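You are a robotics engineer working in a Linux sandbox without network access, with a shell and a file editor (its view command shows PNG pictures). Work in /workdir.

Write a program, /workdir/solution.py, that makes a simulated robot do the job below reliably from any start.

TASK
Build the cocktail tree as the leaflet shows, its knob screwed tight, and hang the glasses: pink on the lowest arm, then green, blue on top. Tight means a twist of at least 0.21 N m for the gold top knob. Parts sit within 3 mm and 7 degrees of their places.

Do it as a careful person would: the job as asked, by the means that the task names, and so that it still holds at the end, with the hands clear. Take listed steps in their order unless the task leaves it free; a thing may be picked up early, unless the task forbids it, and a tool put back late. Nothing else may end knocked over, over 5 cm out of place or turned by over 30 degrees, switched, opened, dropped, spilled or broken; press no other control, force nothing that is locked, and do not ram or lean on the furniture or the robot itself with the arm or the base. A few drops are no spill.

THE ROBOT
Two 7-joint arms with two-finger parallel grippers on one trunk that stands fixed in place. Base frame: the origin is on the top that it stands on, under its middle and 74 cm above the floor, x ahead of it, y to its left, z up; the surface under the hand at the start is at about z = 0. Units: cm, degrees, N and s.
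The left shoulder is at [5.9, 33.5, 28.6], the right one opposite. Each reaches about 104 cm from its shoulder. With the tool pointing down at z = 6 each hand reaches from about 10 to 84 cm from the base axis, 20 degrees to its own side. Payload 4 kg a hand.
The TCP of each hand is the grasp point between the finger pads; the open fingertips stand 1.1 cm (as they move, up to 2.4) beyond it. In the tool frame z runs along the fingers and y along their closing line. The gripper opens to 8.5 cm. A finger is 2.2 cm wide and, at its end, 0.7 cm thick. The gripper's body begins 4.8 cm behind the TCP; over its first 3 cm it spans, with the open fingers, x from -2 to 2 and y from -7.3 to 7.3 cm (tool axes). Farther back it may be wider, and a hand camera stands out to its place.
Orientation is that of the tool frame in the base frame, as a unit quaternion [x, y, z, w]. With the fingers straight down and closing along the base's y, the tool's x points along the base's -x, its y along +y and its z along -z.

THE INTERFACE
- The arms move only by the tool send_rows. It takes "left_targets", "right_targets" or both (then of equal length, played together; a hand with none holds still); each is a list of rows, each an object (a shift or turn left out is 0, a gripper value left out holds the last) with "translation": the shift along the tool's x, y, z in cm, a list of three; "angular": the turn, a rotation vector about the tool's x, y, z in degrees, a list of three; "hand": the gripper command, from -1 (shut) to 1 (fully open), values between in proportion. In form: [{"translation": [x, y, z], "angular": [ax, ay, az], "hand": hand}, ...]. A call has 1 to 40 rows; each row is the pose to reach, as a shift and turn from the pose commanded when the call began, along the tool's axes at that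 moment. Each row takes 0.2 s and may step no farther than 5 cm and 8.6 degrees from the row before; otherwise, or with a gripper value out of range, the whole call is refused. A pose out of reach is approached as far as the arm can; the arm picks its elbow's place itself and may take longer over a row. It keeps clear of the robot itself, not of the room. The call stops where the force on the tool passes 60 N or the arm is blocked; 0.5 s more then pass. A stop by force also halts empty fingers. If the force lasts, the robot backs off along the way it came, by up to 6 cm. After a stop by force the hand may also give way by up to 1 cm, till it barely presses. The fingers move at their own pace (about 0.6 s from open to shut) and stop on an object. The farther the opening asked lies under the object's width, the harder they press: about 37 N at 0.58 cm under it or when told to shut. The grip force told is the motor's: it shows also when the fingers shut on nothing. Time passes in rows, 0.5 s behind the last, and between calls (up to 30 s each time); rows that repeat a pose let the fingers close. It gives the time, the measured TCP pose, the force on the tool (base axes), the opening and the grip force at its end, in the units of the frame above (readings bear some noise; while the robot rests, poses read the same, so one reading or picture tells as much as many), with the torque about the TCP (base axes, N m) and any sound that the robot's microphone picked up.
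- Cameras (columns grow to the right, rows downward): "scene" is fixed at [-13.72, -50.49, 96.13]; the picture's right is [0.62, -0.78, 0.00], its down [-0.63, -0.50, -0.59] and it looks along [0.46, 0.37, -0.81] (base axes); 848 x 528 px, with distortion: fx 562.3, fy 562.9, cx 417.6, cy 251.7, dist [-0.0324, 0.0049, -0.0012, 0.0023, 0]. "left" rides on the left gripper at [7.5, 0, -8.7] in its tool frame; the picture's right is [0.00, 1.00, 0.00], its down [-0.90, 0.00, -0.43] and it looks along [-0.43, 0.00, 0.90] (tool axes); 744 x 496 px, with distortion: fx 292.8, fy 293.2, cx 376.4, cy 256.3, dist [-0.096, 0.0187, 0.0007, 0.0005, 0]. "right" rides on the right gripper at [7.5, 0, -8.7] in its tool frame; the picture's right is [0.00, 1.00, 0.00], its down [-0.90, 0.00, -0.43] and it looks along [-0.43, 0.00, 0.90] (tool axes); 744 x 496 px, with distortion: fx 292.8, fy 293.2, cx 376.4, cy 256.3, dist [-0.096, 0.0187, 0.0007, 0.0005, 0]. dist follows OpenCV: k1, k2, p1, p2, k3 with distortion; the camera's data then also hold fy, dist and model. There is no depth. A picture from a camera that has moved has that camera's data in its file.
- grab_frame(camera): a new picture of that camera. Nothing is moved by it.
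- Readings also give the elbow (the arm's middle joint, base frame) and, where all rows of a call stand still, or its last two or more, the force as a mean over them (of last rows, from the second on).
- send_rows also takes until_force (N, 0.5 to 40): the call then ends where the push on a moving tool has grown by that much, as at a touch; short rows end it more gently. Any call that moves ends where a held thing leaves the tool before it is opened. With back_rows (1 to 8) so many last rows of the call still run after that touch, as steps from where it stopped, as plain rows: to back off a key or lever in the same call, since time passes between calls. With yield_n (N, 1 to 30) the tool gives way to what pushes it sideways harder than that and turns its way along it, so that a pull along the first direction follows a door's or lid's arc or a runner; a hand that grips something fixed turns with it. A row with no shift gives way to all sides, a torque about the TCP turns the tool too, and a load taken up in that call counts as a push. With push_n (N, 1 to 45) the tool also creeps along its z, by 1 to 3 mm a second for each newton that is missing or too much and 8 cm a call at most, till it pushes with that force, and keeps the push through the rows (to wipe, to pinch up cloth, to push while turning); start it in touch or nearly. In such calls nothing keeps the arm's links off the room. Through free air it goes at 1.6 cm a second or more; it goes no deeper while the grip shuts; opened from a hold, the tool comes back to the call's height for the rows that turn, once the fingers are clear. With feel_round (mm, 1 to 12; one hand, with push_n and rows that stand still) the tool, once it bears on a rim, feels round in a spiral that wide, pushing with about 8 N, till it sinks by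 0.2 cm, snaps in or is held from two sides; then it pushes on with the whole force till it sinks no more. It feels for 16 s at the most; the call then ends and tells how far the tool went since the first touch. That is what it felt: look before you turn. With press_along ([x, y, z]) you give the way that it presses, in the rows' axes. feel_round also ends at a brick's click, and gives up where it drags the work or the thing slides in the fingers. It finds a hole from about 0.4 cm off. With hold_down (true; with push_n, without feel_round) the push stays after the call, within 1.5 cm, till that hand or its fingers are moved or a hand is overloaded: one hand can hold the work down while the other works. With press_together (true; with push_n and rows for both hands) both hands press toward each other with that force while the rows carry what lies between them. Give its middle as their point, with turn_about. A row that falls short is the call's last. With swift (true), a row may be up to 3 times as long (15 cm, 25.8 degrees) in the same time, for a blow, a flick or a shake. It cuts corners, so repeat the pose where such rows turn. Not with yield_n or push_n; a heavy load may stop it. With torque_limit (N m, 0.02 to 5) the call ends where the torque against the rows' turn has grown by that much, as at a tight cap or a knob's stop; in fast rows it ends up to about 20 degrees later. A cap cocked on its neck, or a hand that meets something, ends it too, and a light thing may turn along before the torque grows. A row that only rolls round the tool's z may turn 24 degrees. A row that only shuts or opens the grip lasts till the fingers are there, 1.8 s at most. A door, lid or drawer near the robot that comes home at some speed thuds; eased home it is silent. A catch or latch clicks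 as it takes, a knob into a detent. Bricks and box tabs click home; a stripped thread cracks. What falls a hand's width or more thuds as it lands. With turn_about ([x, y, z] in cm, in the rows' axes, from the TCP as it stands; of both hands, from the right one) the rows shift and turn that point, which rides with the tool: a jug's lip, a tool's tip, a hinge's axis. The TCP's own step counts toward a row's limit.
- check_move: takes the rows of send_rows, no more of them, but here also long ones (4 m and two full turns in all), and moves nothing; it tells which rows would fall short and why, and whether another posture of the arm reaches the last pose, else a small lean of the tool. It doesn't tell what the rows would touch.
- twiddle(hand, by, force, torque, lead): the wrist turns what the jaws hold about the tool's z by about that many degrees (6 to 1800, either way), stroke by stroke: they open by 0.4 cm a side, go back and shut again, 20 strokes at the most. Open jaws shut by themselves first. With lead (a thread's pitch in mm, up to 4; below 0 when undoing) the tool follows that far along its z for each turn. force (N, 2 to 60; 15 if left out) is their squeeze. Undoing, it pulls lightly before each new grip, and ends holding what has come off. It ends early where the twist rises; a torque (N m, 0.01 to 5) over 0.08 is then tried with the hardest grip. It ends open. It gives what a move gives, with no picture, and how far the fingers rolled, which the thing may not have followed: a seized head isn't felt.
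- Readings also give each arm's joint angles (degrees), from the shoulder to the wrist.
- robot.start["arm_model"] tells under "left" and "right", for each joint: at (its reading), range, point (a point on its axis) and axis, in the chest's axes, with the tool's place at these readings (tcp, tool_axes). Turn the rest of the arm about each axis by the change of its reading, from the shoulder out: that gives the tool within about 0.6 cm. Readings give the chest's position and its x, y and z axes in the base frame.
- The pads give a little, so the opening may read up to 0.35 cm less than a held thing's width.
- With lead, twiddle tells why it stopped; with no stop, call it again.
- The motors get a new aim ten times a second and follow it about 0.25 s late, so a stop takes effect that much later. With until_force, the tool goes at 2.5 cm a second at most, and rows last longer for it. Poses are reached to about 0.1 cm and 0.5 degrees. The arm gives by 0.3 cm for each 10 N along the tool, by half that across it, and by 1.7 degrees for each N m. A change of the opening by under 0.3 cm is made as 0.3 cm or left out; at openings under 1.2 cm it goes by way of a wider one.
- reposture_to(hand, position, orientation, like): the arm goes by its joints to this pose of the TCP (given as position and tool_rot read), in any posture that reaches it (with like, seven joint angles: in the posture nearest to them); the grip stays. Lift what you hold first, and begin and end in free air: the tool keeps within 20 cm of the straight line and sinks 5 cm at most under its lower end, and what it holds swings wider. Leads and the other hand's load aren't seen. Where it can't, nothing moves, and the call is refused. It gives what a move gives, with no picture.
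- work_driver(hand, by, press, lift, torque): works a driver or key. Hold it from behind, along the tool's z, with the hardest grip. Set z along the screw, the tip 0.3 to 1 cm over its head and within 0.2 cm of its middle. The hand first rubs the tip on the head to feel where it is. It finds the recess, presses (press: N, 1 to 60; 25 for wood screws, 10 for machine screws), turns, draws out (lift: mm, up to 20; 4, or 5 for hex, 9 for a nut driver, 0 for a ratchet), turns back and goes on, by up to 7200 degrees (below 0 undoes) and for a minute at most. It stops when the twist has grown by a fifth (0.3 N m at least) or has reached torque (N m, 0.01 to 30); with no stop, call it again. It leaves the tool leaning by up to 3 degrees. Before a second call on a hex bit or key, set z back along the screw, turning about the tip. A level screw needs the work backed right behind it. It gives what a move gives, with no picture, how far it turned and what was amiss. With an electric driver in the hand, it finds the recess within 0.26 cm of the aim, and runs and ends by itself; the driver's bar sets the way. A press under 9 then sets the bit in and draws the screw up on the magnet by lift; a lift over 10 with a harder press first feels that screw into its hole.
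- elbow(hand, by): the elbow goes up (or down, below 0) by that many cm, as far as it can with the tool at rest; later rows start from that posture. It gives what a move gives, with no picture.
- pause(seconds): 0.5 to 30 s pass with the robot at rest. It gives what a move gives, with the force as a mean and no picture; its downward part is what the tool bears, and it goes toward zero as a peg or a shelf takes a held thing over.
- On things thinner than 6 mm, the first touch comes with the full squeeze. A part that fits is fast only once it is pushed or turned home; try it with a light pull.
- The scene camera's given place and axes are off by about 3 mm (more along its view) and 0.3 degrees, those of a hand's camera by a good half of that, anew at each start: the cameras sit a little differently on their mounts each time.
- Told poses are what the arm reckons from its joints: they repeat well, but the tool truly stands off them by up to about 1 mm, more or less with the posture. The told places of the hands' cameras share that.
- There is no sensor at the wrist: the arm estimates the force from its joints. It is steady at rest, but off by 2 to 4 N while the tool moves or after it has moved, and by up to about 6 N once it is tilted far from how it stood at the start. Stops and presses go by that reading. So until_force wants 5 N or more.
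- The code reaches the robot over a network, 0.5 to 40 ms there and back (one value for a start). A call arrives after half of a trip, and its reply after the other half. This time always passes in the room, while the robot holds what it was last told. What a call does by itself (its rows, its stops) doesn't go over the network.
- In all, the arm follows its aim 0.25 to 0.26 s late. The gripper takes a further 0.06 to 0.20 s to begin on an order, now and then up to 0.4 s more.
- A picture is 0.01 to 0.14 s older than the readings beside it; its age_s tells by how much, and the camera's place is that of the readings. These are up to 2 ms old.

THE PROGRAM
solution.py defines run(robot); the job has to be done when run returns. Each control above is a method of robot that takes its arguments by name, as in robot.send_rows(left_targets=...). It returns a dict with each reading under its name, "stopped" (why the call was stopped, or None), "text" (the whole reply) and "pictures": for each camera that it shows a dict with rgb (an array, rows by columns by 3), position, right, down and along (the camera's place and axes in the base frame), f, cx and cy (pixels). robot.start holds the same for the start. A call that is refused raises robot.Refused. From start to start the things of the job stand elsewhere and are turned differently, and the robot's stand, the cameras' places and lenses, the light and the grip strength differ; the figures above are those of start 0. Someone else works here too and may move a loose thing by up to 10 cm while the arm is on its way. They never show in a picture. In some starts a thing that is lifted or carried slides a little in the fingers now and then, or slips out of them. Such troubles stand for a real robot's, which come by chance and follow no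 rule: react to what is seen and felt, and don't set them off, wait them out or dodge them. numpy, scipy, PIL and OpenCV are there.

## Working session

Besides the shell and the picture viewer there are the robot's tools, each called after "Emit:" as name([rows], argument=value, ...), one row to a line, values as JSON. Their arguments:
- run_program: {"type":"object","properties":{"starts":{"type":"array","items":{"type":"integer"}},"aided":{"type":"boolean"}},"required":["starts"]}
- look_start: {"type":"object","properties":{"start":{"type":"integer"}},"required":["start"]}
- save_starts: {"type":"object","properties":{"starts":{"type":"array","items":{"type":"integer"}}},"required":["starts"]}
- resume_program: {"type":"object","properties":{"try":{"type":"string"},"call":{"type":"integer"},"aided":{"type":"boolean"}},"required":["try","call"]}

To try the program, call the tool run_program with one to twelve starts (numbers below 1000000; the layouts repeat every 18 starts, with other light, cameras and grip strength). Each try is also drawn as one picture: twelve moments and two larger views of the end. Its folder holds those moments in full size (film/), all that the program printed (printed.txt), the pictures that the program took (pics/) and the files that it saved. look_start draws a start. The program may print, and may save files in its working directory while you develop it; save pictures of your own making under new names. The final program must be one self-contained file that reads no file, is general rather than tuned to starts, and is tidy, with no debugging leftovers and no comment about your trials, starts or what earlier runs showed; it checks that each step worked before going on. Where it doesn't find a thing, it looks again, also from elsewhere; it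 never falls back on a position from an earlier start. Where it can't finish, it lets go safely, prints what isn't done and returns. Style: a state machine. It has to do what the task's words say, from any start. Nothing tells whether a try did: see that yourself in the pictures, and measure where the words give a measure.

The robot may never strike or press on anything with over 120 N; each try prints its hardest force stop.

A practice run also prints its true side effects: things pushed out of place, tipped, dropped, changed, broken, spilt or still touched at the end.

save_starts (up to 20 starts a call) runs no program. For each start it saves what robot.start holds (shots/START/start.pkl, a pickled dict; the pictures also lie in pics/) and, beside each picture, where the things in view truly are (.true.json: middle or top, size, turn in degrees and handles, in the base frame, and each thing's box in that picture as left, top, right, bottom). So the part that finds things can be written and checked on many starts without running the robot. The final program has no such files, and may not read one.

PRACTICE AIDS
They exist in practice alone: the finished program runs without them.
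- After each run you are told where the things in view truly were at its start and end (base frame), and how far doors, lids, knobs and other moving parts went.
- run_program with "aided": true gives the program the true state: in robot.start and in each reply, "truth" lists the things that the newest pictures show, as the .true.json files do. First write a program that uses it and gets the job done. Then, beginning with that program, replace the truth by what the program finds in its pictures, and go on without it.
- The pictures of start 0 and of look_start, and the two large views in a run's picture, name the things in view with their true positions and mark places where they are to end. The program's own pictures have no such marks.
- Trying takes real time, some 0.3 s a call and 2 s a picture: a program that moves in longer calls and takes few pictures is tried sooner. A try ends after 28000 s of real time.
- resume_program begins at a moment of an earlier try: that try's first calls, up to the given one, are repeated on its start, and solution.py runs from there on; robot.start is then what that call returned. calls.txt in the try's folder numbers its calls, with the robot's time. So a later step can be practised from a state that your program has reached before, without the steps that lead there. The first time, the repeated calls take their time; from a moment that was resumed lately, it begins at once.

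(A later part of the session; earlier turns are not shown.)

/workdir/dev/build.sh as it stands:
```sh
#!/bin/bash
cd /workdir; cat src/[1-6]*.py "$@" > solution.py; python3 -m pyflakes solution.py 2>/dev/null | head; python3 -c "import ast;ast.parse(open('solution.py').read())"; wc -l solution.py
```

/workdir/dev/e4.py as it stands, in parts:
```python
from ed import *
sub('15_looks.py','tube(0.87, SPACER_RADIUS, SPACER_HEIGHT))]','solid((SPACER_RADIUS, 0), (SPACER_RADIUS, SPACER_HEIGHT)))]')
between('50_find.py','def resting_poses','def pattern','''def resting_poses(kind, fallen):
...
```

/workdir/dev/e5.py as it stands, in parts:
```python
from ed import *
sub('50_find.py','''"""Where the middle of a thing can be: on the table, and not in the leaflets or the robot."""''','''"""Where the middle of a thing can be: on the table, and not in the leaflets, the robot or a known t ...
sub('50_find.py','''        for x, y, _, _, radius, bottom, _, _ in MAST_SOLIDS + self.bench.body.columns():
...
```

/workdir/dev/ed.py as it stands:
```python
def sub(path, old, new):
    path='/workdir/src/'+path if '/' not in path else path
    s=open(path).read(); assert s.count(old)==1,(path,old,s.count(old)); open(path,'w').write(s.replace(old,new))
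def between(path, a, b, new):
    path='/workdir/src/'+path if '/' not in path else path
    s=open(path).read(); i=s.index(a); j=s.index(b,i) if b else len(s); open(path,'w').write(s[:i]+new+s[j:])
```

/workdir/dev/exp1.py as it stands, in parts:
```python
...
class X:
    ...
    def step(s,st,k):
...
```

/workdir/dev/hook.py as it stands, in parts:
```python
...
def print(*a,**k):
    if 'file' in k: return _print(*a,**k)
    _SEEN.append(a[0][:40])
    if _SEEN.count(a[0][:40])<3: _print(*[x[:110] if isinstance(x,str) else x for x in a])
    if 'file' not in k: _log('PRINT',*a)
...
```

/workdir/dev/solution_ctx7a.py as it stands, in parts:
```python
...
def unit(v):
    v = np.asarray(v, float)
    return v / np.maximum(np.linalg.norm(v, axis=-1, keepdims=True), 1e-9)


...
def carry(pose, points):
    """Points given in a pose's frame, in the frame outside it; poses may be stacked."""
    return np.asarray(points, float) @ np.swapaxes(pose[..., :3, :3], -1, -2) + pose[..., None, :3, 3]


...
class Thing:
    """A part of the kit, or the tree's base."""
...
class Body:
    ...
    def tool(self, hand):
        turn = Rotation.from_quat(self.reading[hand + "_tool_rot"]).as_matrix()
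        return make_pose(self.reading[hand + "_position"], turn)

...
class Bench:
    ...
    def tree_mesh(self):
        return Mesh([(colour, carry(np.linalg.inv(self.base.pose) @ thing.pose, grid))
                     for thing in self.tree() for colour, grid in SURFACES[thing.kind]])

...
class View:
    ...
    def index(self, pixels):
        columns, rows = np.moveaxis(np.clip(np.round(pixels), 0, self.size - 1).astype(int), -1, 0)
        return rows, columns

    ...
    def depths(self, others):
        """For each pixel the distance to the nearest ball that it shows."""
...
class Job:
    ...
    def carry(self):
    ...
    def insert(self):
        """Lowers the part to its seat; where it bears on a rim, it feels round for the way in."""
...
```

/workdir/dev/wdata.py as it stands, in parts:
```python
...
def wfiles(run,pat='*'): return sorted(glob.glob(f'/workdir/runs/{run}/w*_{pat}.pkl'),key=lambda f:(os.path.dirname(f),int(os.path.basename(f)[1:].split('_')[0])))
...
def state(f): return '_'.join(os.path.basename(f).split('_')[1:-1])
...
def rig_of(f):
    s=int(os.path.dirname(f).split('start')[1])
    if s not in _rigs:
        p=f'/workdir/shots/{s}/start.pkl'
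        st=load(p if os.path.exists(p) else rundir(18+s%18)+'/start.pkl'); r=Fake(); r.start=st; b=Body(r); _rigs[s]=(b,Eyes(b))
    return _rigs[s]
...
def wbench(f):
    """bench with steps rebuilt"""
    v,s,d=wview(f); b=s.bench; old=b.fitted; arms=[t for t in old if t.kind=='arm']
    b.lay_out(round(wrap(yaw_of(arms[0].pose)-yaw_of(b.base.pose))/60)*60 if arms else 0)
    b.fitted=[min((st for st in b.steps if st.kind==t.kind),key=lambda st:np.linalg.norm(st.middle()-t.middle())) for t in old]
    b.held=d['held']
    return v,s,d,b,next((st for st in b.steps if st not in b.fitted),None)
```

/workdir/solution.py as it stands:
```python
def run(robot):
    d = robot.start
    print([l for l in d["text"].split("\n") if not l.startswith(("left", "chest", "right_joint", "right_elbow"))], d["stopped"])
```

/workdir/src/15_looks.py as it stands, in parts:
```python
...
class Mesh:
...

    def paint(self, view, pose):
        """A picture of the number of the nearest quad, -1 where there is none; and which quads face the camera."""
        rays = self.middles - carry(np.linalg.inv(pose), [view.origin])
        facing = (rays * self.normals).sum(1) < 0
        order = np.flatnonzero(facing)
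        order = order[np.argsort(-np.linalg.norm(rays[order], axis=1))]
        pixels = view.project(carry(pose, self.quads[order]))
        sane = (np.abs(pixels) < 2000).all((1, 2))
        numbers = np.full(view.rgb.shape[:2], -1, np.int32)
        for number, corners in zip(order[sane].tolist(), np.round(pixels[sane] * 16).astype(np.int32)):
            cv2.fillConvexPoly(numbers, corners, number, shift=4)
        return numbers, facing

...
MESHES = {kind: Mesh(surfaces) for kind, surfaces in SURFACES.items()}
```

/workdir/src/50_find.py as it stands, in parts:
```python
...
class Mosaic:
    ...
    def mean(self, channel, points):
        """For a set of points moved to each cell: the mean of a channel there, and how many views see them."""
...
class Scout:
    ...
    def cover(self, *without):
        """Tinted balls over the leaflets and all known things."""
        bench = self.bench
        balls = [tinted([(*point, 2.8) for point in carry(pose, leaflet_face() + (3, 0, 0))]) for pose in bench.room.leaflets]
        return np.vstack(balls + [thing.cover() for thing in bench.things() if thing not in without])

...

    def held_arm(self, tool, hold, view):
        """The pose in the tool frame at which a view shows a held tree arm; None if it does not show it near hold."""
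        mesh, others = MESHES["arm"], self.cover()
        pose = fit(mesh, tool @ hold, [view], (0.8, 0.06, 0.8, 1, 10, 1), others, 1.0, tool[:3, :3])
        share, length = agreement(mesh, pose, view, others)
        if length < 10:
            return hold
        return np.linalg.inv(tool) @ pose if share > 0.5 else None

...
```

```bash
cd /workdir && dev/build.sh >/dev/null; python3 - <<'E'
import glob,re,os
# the two back-to-back grab_frames (hand, scene) after a recover mark the setback
for s in (53,54,57):
    d=f'runs/025_start{s}'
    calls=[l.split() for l in open(d+'/calls.txt')]
    pics=sorted(f for f in os.listdir(d+'/pics') if f.endswith('.png') and not f.startswith('000'))
    k=0; out=[]
    for c in calls:
        if c[3]=='grab_frame': out.append(f'{c[1]}:{pics[k][:-4]}'); k+=1
        else: out.append(f'{c[1]}:{c[3][:4]}')
    for i in range(20,len(out)-1):
        if ('left' in out[i] or 'right' in out[i]) and 'scene' in out[i+1] and 'chec' not in out[i-1]:
            seg=out[i-14:i+5]
            print(s,i,' '.join(seg)) if not ('repo' in out[i+2] and 0) else 0
E
```

```text
53 51 77.7:044_right 78.7:send 78.7:046_right 79.5:send 80.2:send 83.8:send 87.3:send 90.8:send 94.3:send 97.7:send 99.0:send 101.3:send 102.0:send 102.8:send 102.8:061_right 102.8:062_scene 106.6:repo 109.4:repo 111.1:send
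53 87 130.1:chec 130.1:088_left 131.1:send 131.1:090_left 132.0:send 132.7:send 136.2:send 139.5:send 142.8:send 146.0:send 147.3:send 149.2:send 149.9:send 150.7:send 150.7:103_left 150.8:104_scene 154.0:send 157.4:repo 160.2:repo
53 121 176.1:chec 176.1:126_left 177.1:send 177.1:128_left 177.9:send 178.6:send 182.2:send 185.7:send 189.0:send 191.3:send 192.6:send 194.6:send 195.3:send 196.0:send 196.0:141_left 196.1:142_scene 198.7:send 203.6:repo 203.6:chec
53 149 212.0:send 216.1:repo 216.2:chec 216.2:159_left 217.0:send 217.0:161_left 217.8:send 221.2:send 224.7:send 226.8:send 228.3:send 229.8:send 230.6:send 231.3:send 231.3:171_left 231.4:172_scene 234.5:send 238.1:repo 238.1:chec
53 176 245.6:send 246.5:send 249.2:repo 249.2:chec 249.2:189_left 250.3:send 250.3:191_left 253.7:send 257.0:send 258.3:send 260.3:send 261.6:send 262.3:send 263.1:send 263.1:200_left 263.2:201_scene 265.3:send 272.4:repo 272.4:chec
53 204 280.8:send 286.1:repo 286.1:chec 286.2:218_left 287.2:send 287.2:220_left 288.0:send 288.8:send 292.1:send 293.2:send 294.5:send 295.4:send 296.2:send 296.9:send 296.9:230_left 297.0:231_scene 299.9:send 302.6:repo 305.1:repo
53 257 476.8:twid 541.8:twid 553.6:twid 554.5:send 555.3:send 556.0:send 556.0:280_scene 559.5:send 561.6:repo 563.2:repo 563.3:chec 563.3:285_left 564.3:send 565.2:send 565.2:288_left 565.3:289_scene 566.3:send 567.2:send 569.4:292_scene
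53 286 580.8:send 581.8:send 583.9:repo 585.8:repo 585.8:chec 585.8:308_left 587.2:send 587.2:310_left 590.6:send 592.1:send 593.6:send 594.8:send 595.7:send 596.8:send 596.8:317_left 596.9:318_scene 600.7:repo 600.7:chec 600.7:321_left
53 312 608.1:send 609.0:send 613.9:repo 616.9:repo 616.9:chec 616.9:334_left 618.3:send 618.3:336_left 621.7:send 623.2:send 624.5:send 625.7:send 626.6:send 627.7:send 627.7:343_left 627.8:344_scene 632.6:repo 632.6:chec 632.6:347_left
53 328 632.6:repo 632.6:chec 632.6:347_left 633.6:send 634.5:send 634.5:350_left 636.6:send 636.6:352_left 638.2:send 639.1:send 639.5:send 641.4:send 642.3:send 643.2:send 643.3:359_left 643.3:360_scene 647.2:send 650.9:repo 650.9:chec
53 368 674.1:send 679.9:repo 683.6:repo 685.6:repo 685.6:chec 685.6:390_left 686.6:send 686.6:392_left 690.0:send 691.6:send 693.3:send 694.4:send 695.1:send 696.1:send 696.1:400_left 696.2:401_scene 701.1:repo 704.0:repo 705.5:send
53 400 720.5:repo 724.9:repo 725.0:chec 725.0:421_right 726.1:send 726.2:423_right 726.9:send 727.7:send 731.0:send 732.5:send 734.0:send 735.2:send 735.9:send 736.6:send 736.6:433_right 736.7:434_scene 743.2:repo 743.2:chec 743.2:437_right
53 428 753.3:repo 755.4:repo 755.4:chec 755.4:450_right 756.4:send 756.4:452_right 757.2:send 757.9:send 761.3:send 762.8:send 764.3:send 765.4:send 766.1:send 767.1:send 767.1:461_right 767.2:462_scene 774.0:repo 777.2:repo 779.0:repo
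54 51 84.3:repo 84.3:chec 84.3:047_right 85.3:send 85.3:049_right 88.9:send 92.4:send 95.9:send 99.4:send 102.7:send 104.0:send 106.5:send 107.2:send 107.9:send 107.9:062_right 107.9:063_scene 110.2:send 112.8:repo 118.3:repo
54 70 118.3:chec 118.3:069_right 119.3:send 120.3:send 120.4:072_right 122.4:send 123.1:send 123.9:send 123.9:076_right 125.5:send 126.6:send 127.5:send 128.7:send 130.0:send 130.0:083_right 130.0:084_scene 133.7:send 138.3:repo 138.4:chec
54 116 171.4:chec 171.4:120_right 172.4:send 172.5:122_right 173.3:send 174.0:send 177.5:send 181.0:send 184.5:send 187.6:send 188.9:send 190.8:send 191.5:send 192.2:send 192.2:135_right 192.3:136_scene 195.9:send 197.3:repo 200.1:repo
54 146 210.4:repo 212.5:repo 212.5:chec 212.5:155_right 213.5:send 213.5:157_right 217.1:send 220.6:send 224.1:send 226.4:send 227.9:send 229.8:send 230.5:send 231.2:send 231.2:168_right 231.3:169_scene 234.1:send 240.1:repo 240.1:chec
54 177 259.3:repo 259.3:chec 259.3:190_right 260.3:send 260.3:192_right 261.1:send 261.8:send 265.1:send 268.6:send 270.7:send 272.2:send 273.7:send 274.4:send 275.1:send 275.1:203_right 275.2:204_scene 278.1:send 281.2:repo 284.2:repo
54 208 297.1:repo 297.1:chec 297.1:224_right 298.1:send 298.1:226_right 298.8:send 299.6:send 303.1:send 306.6:send 307.9:send 309.4:send 310.7:send 311.4:send 312.1:send 312.1:237_right 312.2:238_scene 314.5:send 318.6:repo 318.6:chec
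54 238 329.8:repo 331.9:repo 331.9:chec 331.9:257_right 332.8:send 332.8:259_right 333.6:send 334.3:send 337.8:send 338.9:send 340.4:send 341.3:send 342.0:send 342.7:send 342.8:268_right 342.8:269_scene 346.0:send 352.8:repo 352.8:chec
54 310 614.9:repo 616.5:repo 616.5:chec 616.5:334_right 617.9:send 617.9:336_right 618.6:send 619.3:send 622.6:send 623.9:send 625.5:send 626.6:send 627.5:send 628.6:send 628.6:346_right 628.6:347_scene 632.5:repo 635.9:repo 635.9:chec
54 338 644.0:send 652.5:repo 652.5:chec 652.5:363_right 653.9:send 653.9:365_right 654.6:send 655.4:send 658.7:send 660.0:send 661.3:send 662.4:send 663.3:send 664.4:send 664.4:375_right 664.5:376_scene 673.6:repo 673.7:chec 673.7:379_right
54 366 683.9:repo 689.2:repo 689.2:chec 689.3:392_right 690.6:send 690.6:394_right 691.4:send 692.1:send 695.6:send 697.1:send 698.6:send 699.7:send 700.6:send 701.7:send 701.8:404_right 701.8:405_scene 708.3:repo 708.3:chec 708.3:408_right
54 393 716.6:send 719.7:repo 719.7:chec 719.7:420_right 721.1:send 721.1:422_right 721.9:send 722.6:send 725.9:send 727.2:send 728.7:send 729.8:send 730.7:send 731.8:send 731.8:431_right 731.9:432_scene 744.1:repo 745.4:send 747.5:repo
54 421 756.4:send 757.3:send 758.4:send 760.4:repo 760.4:chec 760.4:450_left 761.4:send 761.4:452_left 764.8:send 766.3:send 767.8:send 768.9:send 769.6:send 770.5:send 770.5:460_left 770.6:461_scene 776.5:repo 779.2:repo 779.2:chec
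57 51 83.8:045_right 84.8:send 84.8:047_right 85.6:send 89.1:send 92.6:send 96.1:send 99.4:send 101.7:send 102.7:send 104.2:send 106.3:send 107.0:send 107.7:send 107.7:063_right 107.8:064_scene 110.2:send 112.9:repo 115.2:repo
57 68 112.9:repo 115.2:repo 115.2:chec 115.2:070_right 116.3:send 117.2:send 117.2:073_right 119.2:send 119.2:075_right 120.8:send 121.8:send 123.3:send 124.2:send 125.1:send 125.1:082_right 125.2:083_scene 128.7:send 131.1:repo 131.1:chec
57 114 170.5:chec 170.6:119_left 172.1:send 172.1:121_left 172.9:send 173.6:send 177.9:send 181.2:send 184.5:send 187.8:send 189.8:send 191.8:send 192.5:send 193.2:send 193.2:134_left 193.2:135_scene 199.2:repo 202.6:repo 204.1:send
57 146 218.4:repo 218.4:chec 218.4:156_right 219.4:send 219.4:158_right 220.2:send 223.7:send 227.0:send 230.3:send 232.6:send 234.1:send 236.0:send 236.7:send 237.4:send 237.4:169_right 237.5:170_scene 241.7:repo 244.9:repo 247.5:repo
57 178 263.0:repo 263.1:chec 263.1:190_left 264.1:send 264.1:193_left 264.9:send 265.6:send 268.9:send 272.4:send 274.5:send 276.0:send 277.5:send 278.2:send 279.0:send 279.0:204_left 279.0:205_scene 282.9:repo 285.8:repo 289.3:repo
57 211 303.9:repo 304.0:chec 304.0:226_right 305.0:send 305.0:228_right 305.8:send 306.5:send 310.0:send 313.3:send 314.6:send 315.9:send 317.4:send 318.1:send 318.8:send 318.8:239_right 318.9:240_scene 321.4:send 325.7:repo 325.7:chec
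57 239 334.0:send 339.1:repo 342.5:repo 342.5:chec 342.5:258_right 343.6:send 343.6:260_right 344.4:send 347.7:send 348.8:send 350.1:send 351.2:send 351.9:send 352.6:send 352.6:268_right 352.7:269_scene 356.0:send 359.9:repo 359.9:chec
57 312 619.4:send 620.8:repo 620.9:chec 620.9:335_right 622.2:send 622.2:337_right 623.0:send 623.7:send 627.2:send 628.5:send 630.0:send 631.3:send 632.2:send 633.5:send 633.5:347_right 633.5:348_scene 637.8:repo 637.8:chec 637.8:351_right
57 341 654.9:repo 654.9:chec 654.9:364_right 656.3:send 656.3:366_right 657.1:send 657.8:send 661.1:send 662.4:send 663.5:send 664.8:send 665.7:send 666.8:send 668.0:send 668.0:377_right 668.1:378_scene 673.5:repo 678.3:repo 678.3:chec
57 369 686.4:send 687.5:send 690.9:repo 690.9:chec 690.9:395_right 691.9:send 691.9:397_right 692.7:send 696.2:send 697.5:send 699.2:send 700.3:send 701.0:send 701.7:send 701.8:405_right 701.8:406_scene 707.4:repo 711.1:repo 711.1:chec
57 400 723.3:repo 728.2:repo 728.2:chec 728.2:425_right 729.6:send 729.6:427_right 732.5:send 733.4:send 738.4:send 739.1:send 740.6:send 741.8:send 742.7:send 743.8:send 743.8:437_right 743.9:438_scene 752.7:repo 755.2:repo 755.2:chec
57 431 769.7:repo 771.0:repo 771.0:chec 771.0:457_right 772.1:send 772.1:459_right 772.9:send 773.6:send 776.9:send 778.2:send 779.7:send 780.8:send 781.5:send 782.4:send 782.4:468_right 782.5:469_scene 789.2:repo 789.2:chec 789.2:472_right
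```

```bash
cd /workdir && grep -l "left the tool" runs/*/log.txt | while read f; do echo "== $f"; grep -B4 -m2 "left the tool" $f | cut -c1-200; done 2>/dev/null | head -120
```

```text
== runs/013_start0/log.txt
 177.9  #111 send_rows right [14.61 21.87  2.85] left [-0.01  0.03 -0.01] F [2.8, 0.4, 2.7] gap 3.36 
 179.4  #112 send_rows right [14.61 21.85  2.86] left [-0.01  0.01  0.  ] F [3.4, -0.4, 2.9] gap 1.2 
 179.4   #113 in_hand [-0.02  0.06 -0.02] [ 0.49 -0.14  0.51] share 0.95 len 24.7 err [ 0.15 -0.04 -0.03] yaw 13.0 tilt 0
 179.4 == carry arm right cpu 27
 180.5  #114 send_rows right [14.61 21.85  6.34] left [-0.01  0.01 -0.02] F [-0.5, 1.2, 2.1] gap 0.0 ['stopped in row 2 (right hand): the held thing left the tool; the commanded pose is now the measur
 180.5 PRINT Setback: the right hand was stopped: stopped in row 2 (right hand): the held thing left the tool; the commanded pose is now the measured one.
== runs/014_start11/log.txt
 101.2  #57 send_rows right [30.42 12.29  2.94] left [ 0.01 -0.07 -0.01] F [0.7, -0.4, -0.2] gap 3.45 
 104.2  #60 send_rows right [30.43 12.3   2.94] left [-0.01 -0.03 -0.03] F [0.3, -1.2, 0.8] gap 1.2 
 104.2   #61 in_hand [ 0.11 -0.06 -0.06] [-0.12  0.56 -0.66] share 1.00 len 27.9 err [-0.02 -0.2   0.06] yaw -86.0 tilt 0 raw [-0.09 -0.09  0.07]
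 104.2 == carry arm right cpu 29
 106.4  #63 send_rows right [30.43 12.36  9.98] left [0.02 0.   0.03] F [0.2, -0.3, -1.3] gap 0.0 ['stopped in row 2 (right hand): the held thing left the tool; the commanded pose is now the measured 
 106.4 PRINT Setback: the right hand was stopped: stopped in row 2 (right hand): the held thing left the tool; the commanded pose is now the measured one.
== runs/014_start3/log.txt
 316.1  #225 send_rows right [ 41.46 -36.69   3.93] left [-0.   -0.01 -0.01] F [1.6, 0.6, 2.2] gap 5.4 
 317.7  #226 send_rows right [ 41.48 -36.7    3.97] left [ 0.02 -0.02  0.03] F [2.1, 0.1, 2.7] gap 3.11 
 317.7   #227 in_hand [0.06 0.07 0.1 ] [ 0.21  2.43 -0.24] share 0.76 len 7.1 err [-0.03 -0.11  0.02] yaw 80.0 tilt 0 raw [-0.01 -0.19 -0.08]
 317.7 == carry knob right cpu 43
 320.1  #230 send_rows right [ 41.44 -36.65  11.42] left [-0.02  0.03 -3.52] F [0.7, 0.1, 0.1] gap 0.0 ['stopped in row 1 (right hand): the held thing left the tool; the commanded pose is now the meas
 320.1 PRINT Setback: the right hand was stopped: stopped in row 1 (right hand): the held thing left the tool; the commanded pose is now the measured one.
== runs/014_start7/log.txt
 195.9  #124 send_rows left [19.75 54.82  2.94] left [-0.05 -0.01  0.  ] F [2.9, 0.5, -0.1] gap 3.41 
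 197.4  #125 send_rows left [19.76 54.84  2.92] left [-0.04  0.01 -0.02] F [2.1, 0.0, -0.1] gap 1.21 
 197.4   #126 in_hand [ 0.08  0.   -0.03] [0.38 0.3  0.15] share 1.00 len 27.9 err [-0.08 -0.11  0.04] yaw -118.0 tilt 0 raw [-0.04 -0.05  0.04]
 197.4 == carry arm left cpu 27
 199.4  #128 send_rows left [19.8  54.84  9.95] left [0.   0.01 0.01] F [-0.2, -0.2, -0.4] gap 0.0 ['stopped in row 2 (left hand): the held thing left the tool; the commanded pose is now the measured 
 199.4 PRINT Setback: the left hand was stopped: stopped in row 2 (left hand): the held thing left the tool; the commanded pose is now the measured one.
== runs/019_start12/log.txt
 449.3  #279 send_rows left [30.15 54.02  2.86] left [-0.    0.   -0.02] F [-0.1, -0.6, -0.7] gap 3.44 
 449.3   #280 relocate True arm [30.2 49.3  0. ] moved 0.02 [0.88] [0.54] err [ 0.1 -0.   0. ] yaw -90.0 tilt 0
 450.9  #281 send_rows left [30.15 54.    2.85] left [-0.   -0.02 -0.03] F [-0.2, -0.5, -0.5] gap 1.2 
 450.9 == carry arm left cpu 53
 451.8  #282 send_rows left [30.17 54.04  6.37] left [ 0.02  0.02 -0.01] F [-0.4, -0.4, 0.6] gap 0.0 ['stopped in row 2 (left hand): the held thing left the tool']
 451.8 PRINT Setback: the left hand was stopped: stopped in row 2 (left hand): the held thing left the tool; the commanded pose is now the measured one.
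== runs/019_start8/log.txt
 205.8  #119 send_rows right [34.72 12.71  2.91] left [-0.01 -0.    0.03] F [-0.1, -0.6, -1.4] gap 3.44 
 205.8   #120 relocate True arm [34.93 17.44  0.  ] moved 0.04 [0.99] [0.55] err [0.13 0.04 0.  ] yaw -93.0 tilt 0
 207.2  #121 send_rows right [34.7 12.7  2.9] left [-0.03 -0.01  0.02] F [-0.6, -1.1, 0.1] gap 1.2 
 207.2 == carry arm right cpu 31
 210.2  #124 send_rows right [34.74 12.7  13.93] left [ 0.01 -0.01  0.05] F [0.7, -0.8, -2.1] gap 0.0 ['heard: thud', 'stopped in row 2 (right hand): the held thing left the tool']
 210.2 PRINT Setback: the right hand was stopped: stopped in row 2 (right hand): the held thing left the tool; the commanded pose is now the measured one.
== runs/021_start11/log.txt
 230.3  #154 send_rows right [41.41  3.37  2.89] left [ 0.   -0.05  0.01] F [0.0, 0.6, 0.2] gap 3.36 
 230.3   #155 relocate True arm [40.89  8.1   0.  ] moved 0.02 [1.] [0.54] err [-0.11  0.2   0.  ] yaw -84.0 tilt 0
 231.9  #156 send_rows right [41.42  3.37  2.89] left [ 0.01 -0.05  0.01] F [0.2, 0.5, 0.1] gap 1.2 
 231.9 == carry arm right cpu 39
 236.9  #160 reposture_to right [42.36 -4.05 18.04] left [  2.42  20.97 -10.54] F [1.0, -1.5, -0.1] gap 0.0 ['heard: thud', 'stopped (right hand): the held thing left the tool']
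 236.9 PRINT Setback: the right arm was stopped on its way: stopped (right hand): the held thing left the tool; the commanded pose is now the measured one.
== runs/022_start0/log.txt
 617.1  #396 send_rows left [35.32 21.49  2.9 ] left [-0.04 -0.02  0.01] F [-0.3, 0.7, 1.2] gap 5.44 
 617.1   #397 relocate True knob [32.59 19.87  1.58] moved 0.04 [0.72] [0.97] err [ 0.04 -0.13 -0.02] yaw -60.0 tilt 90
 618.7  #398 send_rows left [35.32 21.49  2.91] left [-0.04 -0.02  0.02] F [-0.9, 0.8, 1.9] gap 3.08 
 618.7 == carry knob left cpu 83
 619.8  #399 send_rows left [35.35 21.56  6.39] left [-0.01  0.05 -0.  ] F [-0.8, 1.6, 2.0] gap 0.0 ['stopped in row 2 (left hand): the held thing left the tool']
 619.8 PRINT Setback: the left hand was stopped: stopped in row 2 (left hand): the held thing left the tool; the commanded pose is now the measured one.
== runs/022_start1/log.txt
 115.0  #68 send_rows left [ 9.96 62.76  2.88] left [-0.02  0.01 -0.  ] F [-0.3, 0.7, 0.6] gap 3.45 
 115.0   #69 relocate True arm [ 6.85 59.25  0.  ] moved 0.07 [0.92] [0.55] err [-0.15 -0.05 -0.  ] yaw -132.0 tilt 0
 116.6  #70 send_rows left [ 9.97 62.76  2.85] left [-0.01  0.01 -0.03] F [-0.6, 0.2, 0.6] gap 1.2 
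 116.6 == carry arm left cpu 27
 118.5  #72 send_rows left [ 9.97 62.75  9.91] left [-0.01 -0.    0.03] F [0.8, 0.5, 0.0] gap 0.0 ['stopped in row 2 (left hand): the held thing left the tool']
 118.5 PRINT Setback: the left hand was stopped: stopped in row 2 (left hand): the held thing left the tool; the commanded pose is now the measured one.
== runs/022_start7/log.txt
 414.7  #273 send_rows left [43.14 42.27  2.82] left [-0.03  0.03 -0.06] F [-2.3, 0.2, 0.3] gap 3.37 
 416.2   #276 relocate True arm [43.05 46.97  0.  ] moved 0.02 [1.] [0.53] err [-0.05 -0.03  0.  ] yaw -88.0 tilt 0
 417.9  #277 send_rows left [43.14 42.23  2.85] left [-0.03  0.01 -0.  ] F [-1.2, 0.8, 0.7] gap 1.21 
 417.9 == carry arm left cpu 51
 419.9  #279 send_rows left [43.17 42.16  9.92] left [ 0.   -0.06  0.04] F [-0.2, 1.0, -1.1] gap 0.0 ['stopped in row 2 (left hand): the held thing left the tool']
 419.9 PRINT Setback: the left hand was stopped: stopped in row 2 (left hand): the held thing left the tool; the commanded pose is now the measured one.
== runs/023_start10/log.txt
 341.0  #225 send_rows left [ 39.23 -23.41   2.81] left [ 0.02  0.02 -0.04] F [1.0, -0.5, 1.7] gap 4.64 
 341.0   #226 relocate True spacer [ 36.7  -25.89   1.23] moved 0.04 [0.96] [1.] err [-0.01  0.11 -0.07] yaw -45.0 tilt 90
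 342.6  #227 send_rows left [ 39.23 -23.42   2.85] left [0.02 0.01 0.  ] F [1.0, -0.5, 1.7] gap 2.48 
 342.6 == set_down spacer left cpu 59
 352.3  #232 reposture_to left [36.68 10.19 16.67] left [4.08 0.11 2.18] F [-1.6, 1.3, 0.9] gap 0.0 ['heard: thud', 'stopped (left hand): the held thing left the tool']
 352.3 PRINT Setback: the left arm was stopped on its way: stopped (left hand): the held thing left the tool; the commanded pose is now the measured one.
== runs/023_start12/log.txt
 107.6  #61 send_rows left [18.46 61.5   2.86] left [-0.   -0.03 -0.02] F [-1.9, -0.3, 0.3] gap 3.44 
 107.6   #62 relocate True arm [14.76 58.62  0.  ] moved 0.01 [0.97] [0.54] err [ 0.06  0.02 -0.  ] yaw -142.0 tilt 0
 109.2  #63 send_rows left [18.46 61.5   2.86] left [-0.   -0.03 -0.02] F [-2.0, -0.8, 1.0] gap 1.2 
 109.2 == carry arm left cpu 29
 112.2  #66 send_rows left [18.46 61.56 13.9 ] left [-0.    0.03  0.02] F [-0.2, -0.6, 0.9] gap 0.0 ['heard: thud', 'stopped in row 2 (left hand): the held thing left the tool']
 112.2 PRINT Setback: the left hand was stopped: stopped in row 2 (left hand): the held thing left the tool; the commanded pose is now the measured one.
== runs/023_start15/log.txt
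 203.2  #127 send_rows right [35.21 20.04  2.81] left [-0.   -0.03 -0.07] F [-1.2, 1.2, 2.2] gap 3.43 
 203.9   #129 relocate True arm [32.96 24.2   0.  ] moved 0.02 [1.] [0.54] err [0.06 0.1  0.  ] yaw -62.0 tilt 0
 205.5  #130 send_rows right [35.15 20.09  2.95] left [-0.06 -0.   -0.  ] F [0.5, 0.3, 1.4] gap 1.21 
 205.5 == carry arm right cpu 57
 206.5  #131 send_rows right [35.14 20.1   6.38] left [-0.07  0.01 -0.  ] F [-2.0, -0.6, 0.8] gap 0.0 ['stopped in row 2 (right hand): the held thing left the tool']
 206.5 PRINT Setback: the right hand was stopped: stopped in row 2 (right hand): the held thing left the tool; the commanded pose is now the measured one.
== runs/023_start3/log.txt
 553.6  #454 send_rows left [40.4  10.44  2.76] left [-0.03  0.01 -0.06] F [-0.7, -1.4, 0.8] gap 5.44 
 554.3   #456 relocate True knob [38.25  9.17  1.39] moved 0.07 [1.] [1.] err [-0.1  -0.05  0.08] yaw 120.0 tilt 90
 556.1  #457 send_rows left [40.47 10.44  2.84] left [ 0.    0.01 -0.05] F [-0.9, -1.5, 0.0] gap 3.07 
 556.1 == set_down knob left cpu 71
 557.2  #458 send_rows left [40.48 10.4   6.33] left [ 0.01 -0.03  0.01] F [-0.9, -0.9, -1.4] gap 0.0 ['stopped in row 2 (left hand): the held thing left the tool']
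 557.2 PRINT Setback: the left hand was stopped: stopped in row 2 (left hand): the held thing left the tool; the commanded pose is now the measured one.
```

```bash
cd /workdir && cp -r src dev/src_ctx6 && cat dev/wdata.py dev/ed.py; ls runs/024_start36 | head -30; cat dev/stressA.py; df -h /workdir | tail -1
```

```text
from lib import *
def wfiles(run,pat='*'): return sorted(glob.glob(f'/workdir/runs/{run}/w*_{pat}.pkl'),key=lambda f:(os.path.dirname(f),int(os.path.basename(f)[1:].split('_')[0])))
def num(f): return int(os.path.basename(f)[1:].split('_')[0])
def state(f): return '_'.join(os.path.basename(f).split('_')[1:-1])
def tag(f): return f.split('/')[-2].replace('_start','/')+'#'+str(num(f))
_rigs={}
def rig_of(f):
    s=int(os.path.dirname(f).split('start')[1])
    if s not in _rigs:
        p=f'/workdir/shots/{s}/start.pkl'
        st=load(p if os.path.exists(p) else rundir(18+s%18)+'/start.pkl'); r=Fake(); r.start=st; b=Body(r); _rigs[s]=(b,Eyes(b))
    return _rigs[s]
def wview(f,d=None):
    d=d or load(f); b,e=rig_of(f); b.reading=d['reading']; e.mount=d['mount']; e.scene_shift=d['shift']
    p=dict(d['pic']); p['rgb']=cv2.imdecode(p['rgb'],cv2.IMREAD_COLOR)
    bench=Bench(b); 
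    if d['room']: bench.room=Room(*d['room'])
    for k,P in d['things']:
        if k=='base': bench.base=Thing(k,P); bench.base_found=True
        elif bench.base_found and P[2,3]>1.9 and np.linalg.norm(P[:2,3]-bench.base.pose[:2,3])<10: bench.fitted.append(Thing(k,P,bench.base))
        else: bench.loose.append(Thing(k,P))
    return e.view(d['cam'],p),Scout(bench),d
def true_near(d,kind,p):
    c=[t for t in d['truth'] or [] if KIND.get(t['name'])==kind]
    return min(c,key=lambda t:np.linalg.norm(np.array(t['centre'])-p)) if c else None
def episodes(run):
    ep=[]
    for f in wfiles(run):
        if state(f) not in('grip','carry','align'): continue
        if state(f)=='grip' and ep: yield ep; ep=[]
        ep.append(f)
    if ep: yield ep
def wbench(f):
    """bench with steps rebuilt"""
    v,s,d=wview(f); b=s.bench; old=b.fitted; arms=[t for t in old if t.kind=='arm']
    b.lay_out(round(wrap(yaw_of(arms[0].pose)-yaw_of(b.base.pose))/60)*60 if arms else 0)
    b.fitted=[min((st for st in b.steps if st.kind==t.kind),key=lambda st:np.linalg.norm(st.middle()-t.middle())) for t in old]
    b.held=d['held']
    return v,s,d,b,next((st for st in b.steps if st not in b.fitted),None)
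def sub(path, old, new):
    path='/workdir/src/'+path if '/' not in path else path
    s=open(path).read(); assert s.count(old)==1,(path,old,s.count(old)); open(path,'w').write(s.replace(old,new))
def between(path, a, b, new):
    path='/workdir/src/'+path if '/' not in path else path
    s=open(path).read(); i=s.index(a); j=s.index(b,i) if b else len(s); open(path,'w').write(s[:i]+new+s[j:])
calls.txt
film
film.png
log.txt
pics
printed.txt
solution.py
w003_survey_scene.pkl
w004_survey_left.pkl
w005_survey_right.pkl
w008_survey_left.pkl
w009_survey_right.pkl
w013_measure_tree_left.pkl
w015_measure_tree_left.pkl
w019_choose_scene.pkl
w025_approach_right.pkl
w028_approach_right.pkl
w029_approach_scene.pkl
w032_choose_scene.pkl
w035_approach_right.pkl
w038_approach_right.pkl
w040_grip_right.pkl
w048_align_right.pkl
w050_align_right.pkl
w062_release_right.pkl
w063_choose_scene.pkl
w068_approach_right.pkl
w071_approach_right.pkl
w073_grip_right.pkl
w082_align_right.pkl
# ======== stress: topple the first spacer, knob and one glass; aim errors
_done=set(); _carry=Job.carry; _rng=[None]
def _topple(self):
    k=self.bench.held; key='glass' if k in COLOURS else k
    if _rng[0] is None: _rng[0]=np.random.default_rng(int(abs(self.bench.base.pose[0,3])*1000))
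    if key!='arm' and key not in _done and (key=='knob' or _rng[0].random()<0.5):
        _done.add(key); b=self.body; h=self.hand
        b.move(h,shifted(b.commanded[h],UP*2.5))
        s=-1 if b.commanded[h][2,0]>0.2 else 1
        P=b.commanded[h]@self.hold
        turn=make_pose(P[:3,3]+UP*3)@make_pose(turn=b.commanded[h][:3,1]*40*(1 if b.commanded[h][2,0]<0 else -1))@make_pose(-P[:3,3]-UP*3)
        T=turn@b.commanded[h]
        if abs(T[2,2])<abs(b.commanded[h][2,2])-0.3 or (T[2,2]>-0.6): T=np.linalg.inv(turn)@b.commanded[h]
        b.line(h,T); b.fingers(h,FULL_OPENING); b.line(h,shifted(b.commanded[h],UP*6))
        raise Trouble('STRESS toppled '+k)
    return _carry(self)
Job.carry=_topple
_ins=Job.insert
def _offset(self):
    if _rng[0].random()<0.5:
        a=_rng[0].uniform(0,360); o=heading(a)*_rng[0].uniform(0.3,0.7)*(1.4 if self.step.kind in COLOURS else 1); _log('  STRESS offset',o)
        self.body.move(self.hand,shifted(self.body.commanded[self.hand],o))
    return _ins(self)
Job.insert=_offset
/dev/vda        252G   11G   71G  14% /
```

```bash
cd /workdir && python3 - <<'E'
import sys; sys.path.insert(0,'dev')
from ed import *
sub('50_find.py','''    def held_arm(self, tool, hold, view):''','''    def filled(self, step, views):
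        """Whether a place on the tree that counts as empty shows its part's tint where it should show another."""
        bench, mesh, tree = self.bench, MESHES[step.kind], self.bench.tree_mesh()
        tint, looks = mesh.tints[0], []
        for view in views:
            own, other_one = mesh.paint(view, step.pose)[0], tree.paint(view, bench.base.pose)[0]
            behind = tree.ranges(view, bench.base.pose)[other_one] > mesh.ranges(view, step.pose)[own] - 2.5
            telling = (own >= 0) & ((other_one < 0) | (behind & (tree.tints[other_one] != tint)))
            telling &= np.isinf(view.depths(self.cover(*bench.tree())))
            looks += view.looks[tint][ndimage.binary_erosion(telling)].tolist()
        self.last = len(looks), np.mean(looks + [0]) / 255
        return len(looks) > 60 and np.mean(looks) > 0.5 * 255

    def held_arm(self, tool, hold, view):''')
sub('15_looks.py','''    def paint(self, view, pose):''','''    def ranges(self, view, pose):
        """How far each quad is from the camera."""
        return np.linalg.norm(carry(pose, self.middles) - view.origin, axis=1)

    def paint(self, view, pose):''')
E
dev/build.sh; head -20 dev/lib.py
cat > dev/y1.py <<'E'
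from wdata import *
import collections
res=collections.defaultdict(list)
for run in sorted(glob.glob('/workdir/runs/024_start*'))[:8]:
    run=os.path.basename(run)
    for f in wfiles(run):
        st=state(f)
        if st not in('release','align','inspect','choose') : continue
        v,s,d,b,nxt=wbench(f)
        if st=='align':
            b.loose.append(Thing(d['held'],rig_of(f)[0].tool(d['cam'])@d['hold']))
        if nxt is not None:
            s.filled(nxt,[v]); res[nxt.kind+str(b.steps.index(nxt) if nxt.kind=='spacer' else ''),'empty','scene' if d['cam']=='scene' else 'hand'].append(s.last)
        if b.fitted and st!='align':
            last=max(b.fitted,key=b.steps.index); b.fitted.remove(last)
            s.filled(last,[v]); res[last.kind+str(b.steps.index(last) if last.kind=='spacer' else ''),'full','scene' if d['cam']=='scene' else 'hand'].append(s.last)
for k in sorted(res):
    a=np.array(res[k]); ok=a[a[:,0]>30]
    print(k,len(a),len(ok),'n med',np.median(a[:,0]),np.round(np.percentile(ok[:,1],[0,10,50,90,100]),2) if len(ok) else '')
E
cd dev && time python3 y1.py
```

```text
1953 solution.py
from data import *
exec(''.join(open(f).read() for f in sorted(glob.glob('/workdir/src/[1-6]*.py'))))
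def tpose(t):
    k=KIND[t['name']]; return k,upright((*t['centre'][:2],t['foot_top_z'][0]),t['yaw'])
def toolof(d,h=None):
    h=h or d['cam']; r=d['reading']; return make_pose(r[h+'_position'],Rotation.from_quat(r[h+'_tool_rot']).as_matrix())
def overlay(view,items,box=None,scale=3,gamma=0.7,pad=14):
    P=[]
    for mesh,pose in items:
        p,n,t=mesh.outline(view,pose); P.append((view.project(carry(pose,p)),n))
    if box is None:
        A=np.vstack([p for p,_ in P]); lo=np.maximum(A.min(0)-pad,0).astype(int); hi=np.minimum(A.max(0)+pad,view.size).astype(int)
    else: lo,hi=np.array(box[:2]),np.array(box[2:])
    if scale>20: scale=scale/max(hi-lo)
    im=cv2.resize((255*(view.rgb[lo[1]:hi[1],lo[0]:hi[0],::-1]/255.)**gamma).astype(np.uint8),None,fx=scale,fy=scale,interpolation=cv2.INTER_CUBIC)
    for p,n in P:
        for q in (p-lo+0.5)*scale-0.5: cv2.circle(im,tuple(np.round(q*8).astype(int).tolist()),6,(255,255,0),-1,cv2.LINE_AA,3)
    return im
class Fake: pass
class Rig:
('arm', 'empty', 'hand') 72 72 n med 2916.5 [0.   0.01 0.05 0.1  0.18]
('arm', 'empty', 'scene') 25 24 n med 781.0 [0.   0.   0.02 0.08 0.13]
('arm', 'full', 'hand') 24 24 n med 4096.5 [0.93 0.94 0.97 0.99 1.  ]
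('arm', 'full', 'scene') 24 23 n med 771.5 [0.87 0.92 0.96 0.99 1.  ]
('blue', 'empty', 'hand') 48 40 n med 5940.0 [0.   0.   0.   0.02 0.03]
('blue', 'empty', 'scene') 16 12 n med 921.0 [0. 0. 0. 0. 0.]
('blue', 'full', 'hand') 24 24 n med 8328.5 [0.51 0.66 0.77 0.82 0.84]
('blue', 'full', 'scene') 8 8 n med 1036.5 [0.71 0.72 0.79 0.82 0.82]
('green', 'empty', 'hand') 48 48 n med 5967.5 [0.   0.   0.   0.02 0.03]
('green', 'empty', 'scene') 16 9 n med 401.5 [0. 0. 0. 0. 0.]
('green', 'full', 'hand') 16 16 n med 8290.0 [0.73 0.75 0.8  0.84 0.86]
('green', 'full', 'scene') 16 12 n med 658.5 [0.77 0.79 0.84 0.92 0.97]
('knob', 'empty', 'hand') 24 23 n med 553.5 [0.   0.04 0.16 0.63 0.71]
('knob', 'empty', 'scene') 8 6 n med 123.5 [0.05 0.06 0.12 0.25 0.33]
('knob', 'full', 'scene') 8 6 n med 128.0 [0.95 0.96 0.98 0.99 0.99]
('pink', 'empty', 'hand') 40 40 n med 6024.0 [0.   0.   0.01 0.03 0.06]
('pink', 'empty', 'scene') 16 15 n med 611.0 [0. 0. 0. 0. 0.]
('pink', 'full', 'hand') 16 16 n med 5982.0 [0.68 0.71 0.78 0.87 0.89]
('pink', 'full', 'scene') 16 14 n med 388.5 [0.46 0.66 0.84 0.88 0.93]
('spacer0', 'empty', 'hand') 16 16 n med 562.0 [0.   0.01 0.04 0.14 0.2 ]
('spacer0', 'empty', 'scene') 9 7 n med 118.0 [0.   0.   0.01 0.06 0.12]
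('spacer0', 'full', 'hand') 8 8 n med 288.0 [0.01 0.01 0.02 0.04 0.07]
('spacer0', 'full', 'scene') 9 7 n med 120.0 [0.5  0.51 0.66 0.69 0.71]
('spacer2', 'empty', 'hand') 24 24 n med 1893.5 [0.   0.   0.   0.01 0.01]
('spacer2', 'empty', 'scene') 8 6 n med 183.5 [0.   0.   0.   0.01 0.02]
('spacer2', 'full', 'hand') 8 8 n med 1890.5 [0.52 0.56 0.61 0.65 0.68]
('spacer2', 'full', 'scene') 8 7 n med 185.5 [0.46 0.56 0.64 0.75 0.78]
('spacer4', 'empty', 'hand') 24 24 n med 2240.5 [0.   0.   0.01 0.02 0.03]
('spacer4', 'empty', 'scene') 8 6 n med 196.5 [0.   0.   0.   0.01 0.01]
('spacer4', 'full', 'hand') 8 8 n med 3376.5 [0.3  0.44 0.64 0.69 0.7 ]
('spacer4', 'full', 'scene') 8 7 n med 257.0 [0.38 0.44 0.58 0.64 0.72]
real	0m26.529s
user	0m23.158s
sys	0m2.652s
```

```bash
cd /workdir && python3 - <<'E'
import sys; sys.path.insert(0,'dev')
from ed import *
between('50_find.py','    def filled(self','    def held_arm(','''    def filled(self, step, views):
        """Whether a place on the tree that counts as empty shows its part's tint where it should show another."""
        bench, mesh, tree = self.bench, MESHES[step.kind], self.bench.tree_mesh()
        tint, walls, looks = mesh.tints[0], np.abs(unit(mesh.normals)[:, 2]) < 0.8, []
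        for view in views:
            own, rest = mesh.paint(view, step.pose)[0], tree.paint(view, bench.base.pose)[0]
            behind = tree.ranges(view, bench.base.pose)[rest] > mesh.ranges(view, step.pose)[own] - 2.5
            telling = (own >= 0) & walls[own] & ((rest < 0) | (behind & (tree.tints[rest] != tint)))
            telling &= np.isinf(view.depths(self.cover(*bench.tree())))
            looks += view.looks[tint][ndimage.binary_erosion(telling)].tolist()
        self.last = len(looks), np.mean(looks + [0]) / 255
        return len(looks) > 60 and np.mean(looks) > 0.5 * 255

''')
E
dev/build.sh; cd dev && time python3 y1.py
```

```text
1953 solution.py
('arm', 'empty', 'hand') 72 72 n med 758.0 [0.   0.   0.03 0.12 0.39]
('arm', 'empty', 'scene') 25 23 n med 200.0 [0.   0.   0.02 0.11 0.17]
('arm', 'full', 'hand') 24 24 n med 914.5 [0.81 0.83 0.9  0.98 0.98]
('arm', 'full', 'scene') 24 22 n med 209.0 [0.92 0.97 0.99 1.   1.  ]
('blue', 'empty', 'hand') 48 40 n med 2291.5 [0.   0.   0.   0.   0.03]
('blue', 'empty', 'scene') 16 12 n med 299.5 [0. 0. 0. 0. 0.]
('blue', 'full', 'hand') 24 24 n med 2115.5 [0.   0.29 0.44 0.7  0.75]
('blue', 'full', 'scene') 8 8 n med 338.5 [0.55 0.61 0.67 0.71 0.71]
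('green', 'empty', 'hand') 48 47 n med 2118.0 [0.   0.   0.   0.   0.01]
('green', 'empty', 'scene') 16 9 n med 144.5 [0. 0. 0. 0. 0.]
('green', 'full', 'hand') 16 16 n med 2214.0 [0.24 0.31 0.56 0.74 0.76]
('green', 'full', 'scene') 16 12 n med 122.0 [0.4  0.51 0.69 0.89 0.94]
('knob', 'empty', 'hand') 24 23 n med 354.0 [0.   0.04 0.17 0.63 0.69]
('knob', 'empty', 'scene') 8 6 n med 35.5 [0.12 0.15 0.2  0.37 0.48]
('knob', 'full', 'scene') 8 5 n med 37.5 [0.97 0.97 0.97 0.99 1.  ]
('pink', 'empty', 'hand') 40 40 n med 973.0 [0.   0.   0.   0.01 0.03]
('pink', 'empty', 'scene') 16 14 n med 172.0 [0. 0. 0. 0. 0.]
('pink', 'full', 'hand') 16 16 n med 950.0 [0.17 0.24 0.44 0.63 0.83]
('pink', 'full', 'scene') 16 13 n med 119.5 [0.5  0.51 0.72 0.87 0.94]
('spacer0', 'empty', 'hand') 16 6 n med 3.0 [0.01 0.06 0.14 0.19 0.22]
('spacer0', 'empty', 'scene') 9 7 n med 51.0 [0.   0.   0.02 0.1  0.19]
('spacer0', 'full', 'hand') 8 0 n med 0.0 
('spacer0', 'full', 'scene') 9 7 n med 50.0 [0.97 0.97 0.98 0.99 0.99]
('spacer2', 'empty', 'hand') 24 24 n med 1162.0 [0.   0.   0.   0.   0.01]
('spacer2', 'empty', 'scene') 8 6 n med 116.0 [0.   0.   0.   0.01 0.01]
('spacer2', 'full', 'hand') 8 8 n med 1188.5 [0.71 0.75 0.81 0.89 0.91]
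('spacer2', 'full', 'scene') 8 7 n med 117.0 [0.48 0.69 0.91 0.95 0.96]
('spacer4', 'empty', 'hand') 24 24 n med 1386.0 [0.   0.   0.   0.   0.01]
('spacer4', 'empty', 'scene') 8 6 n med 110.5 [0.   0.   0.   0.01 0.01]
('spacer4', 'full', 'hand') 8 8 n med 2196.0 [0.23 0.57 0.81 0.86 0.87]
('spacer4', 'full', 'scene') 8 7 n med 142.5 [0.58 0.72 0.87 0.89 0.89]
real	0m26.233s
user	0m23.414s
sys	0m2.458s
```

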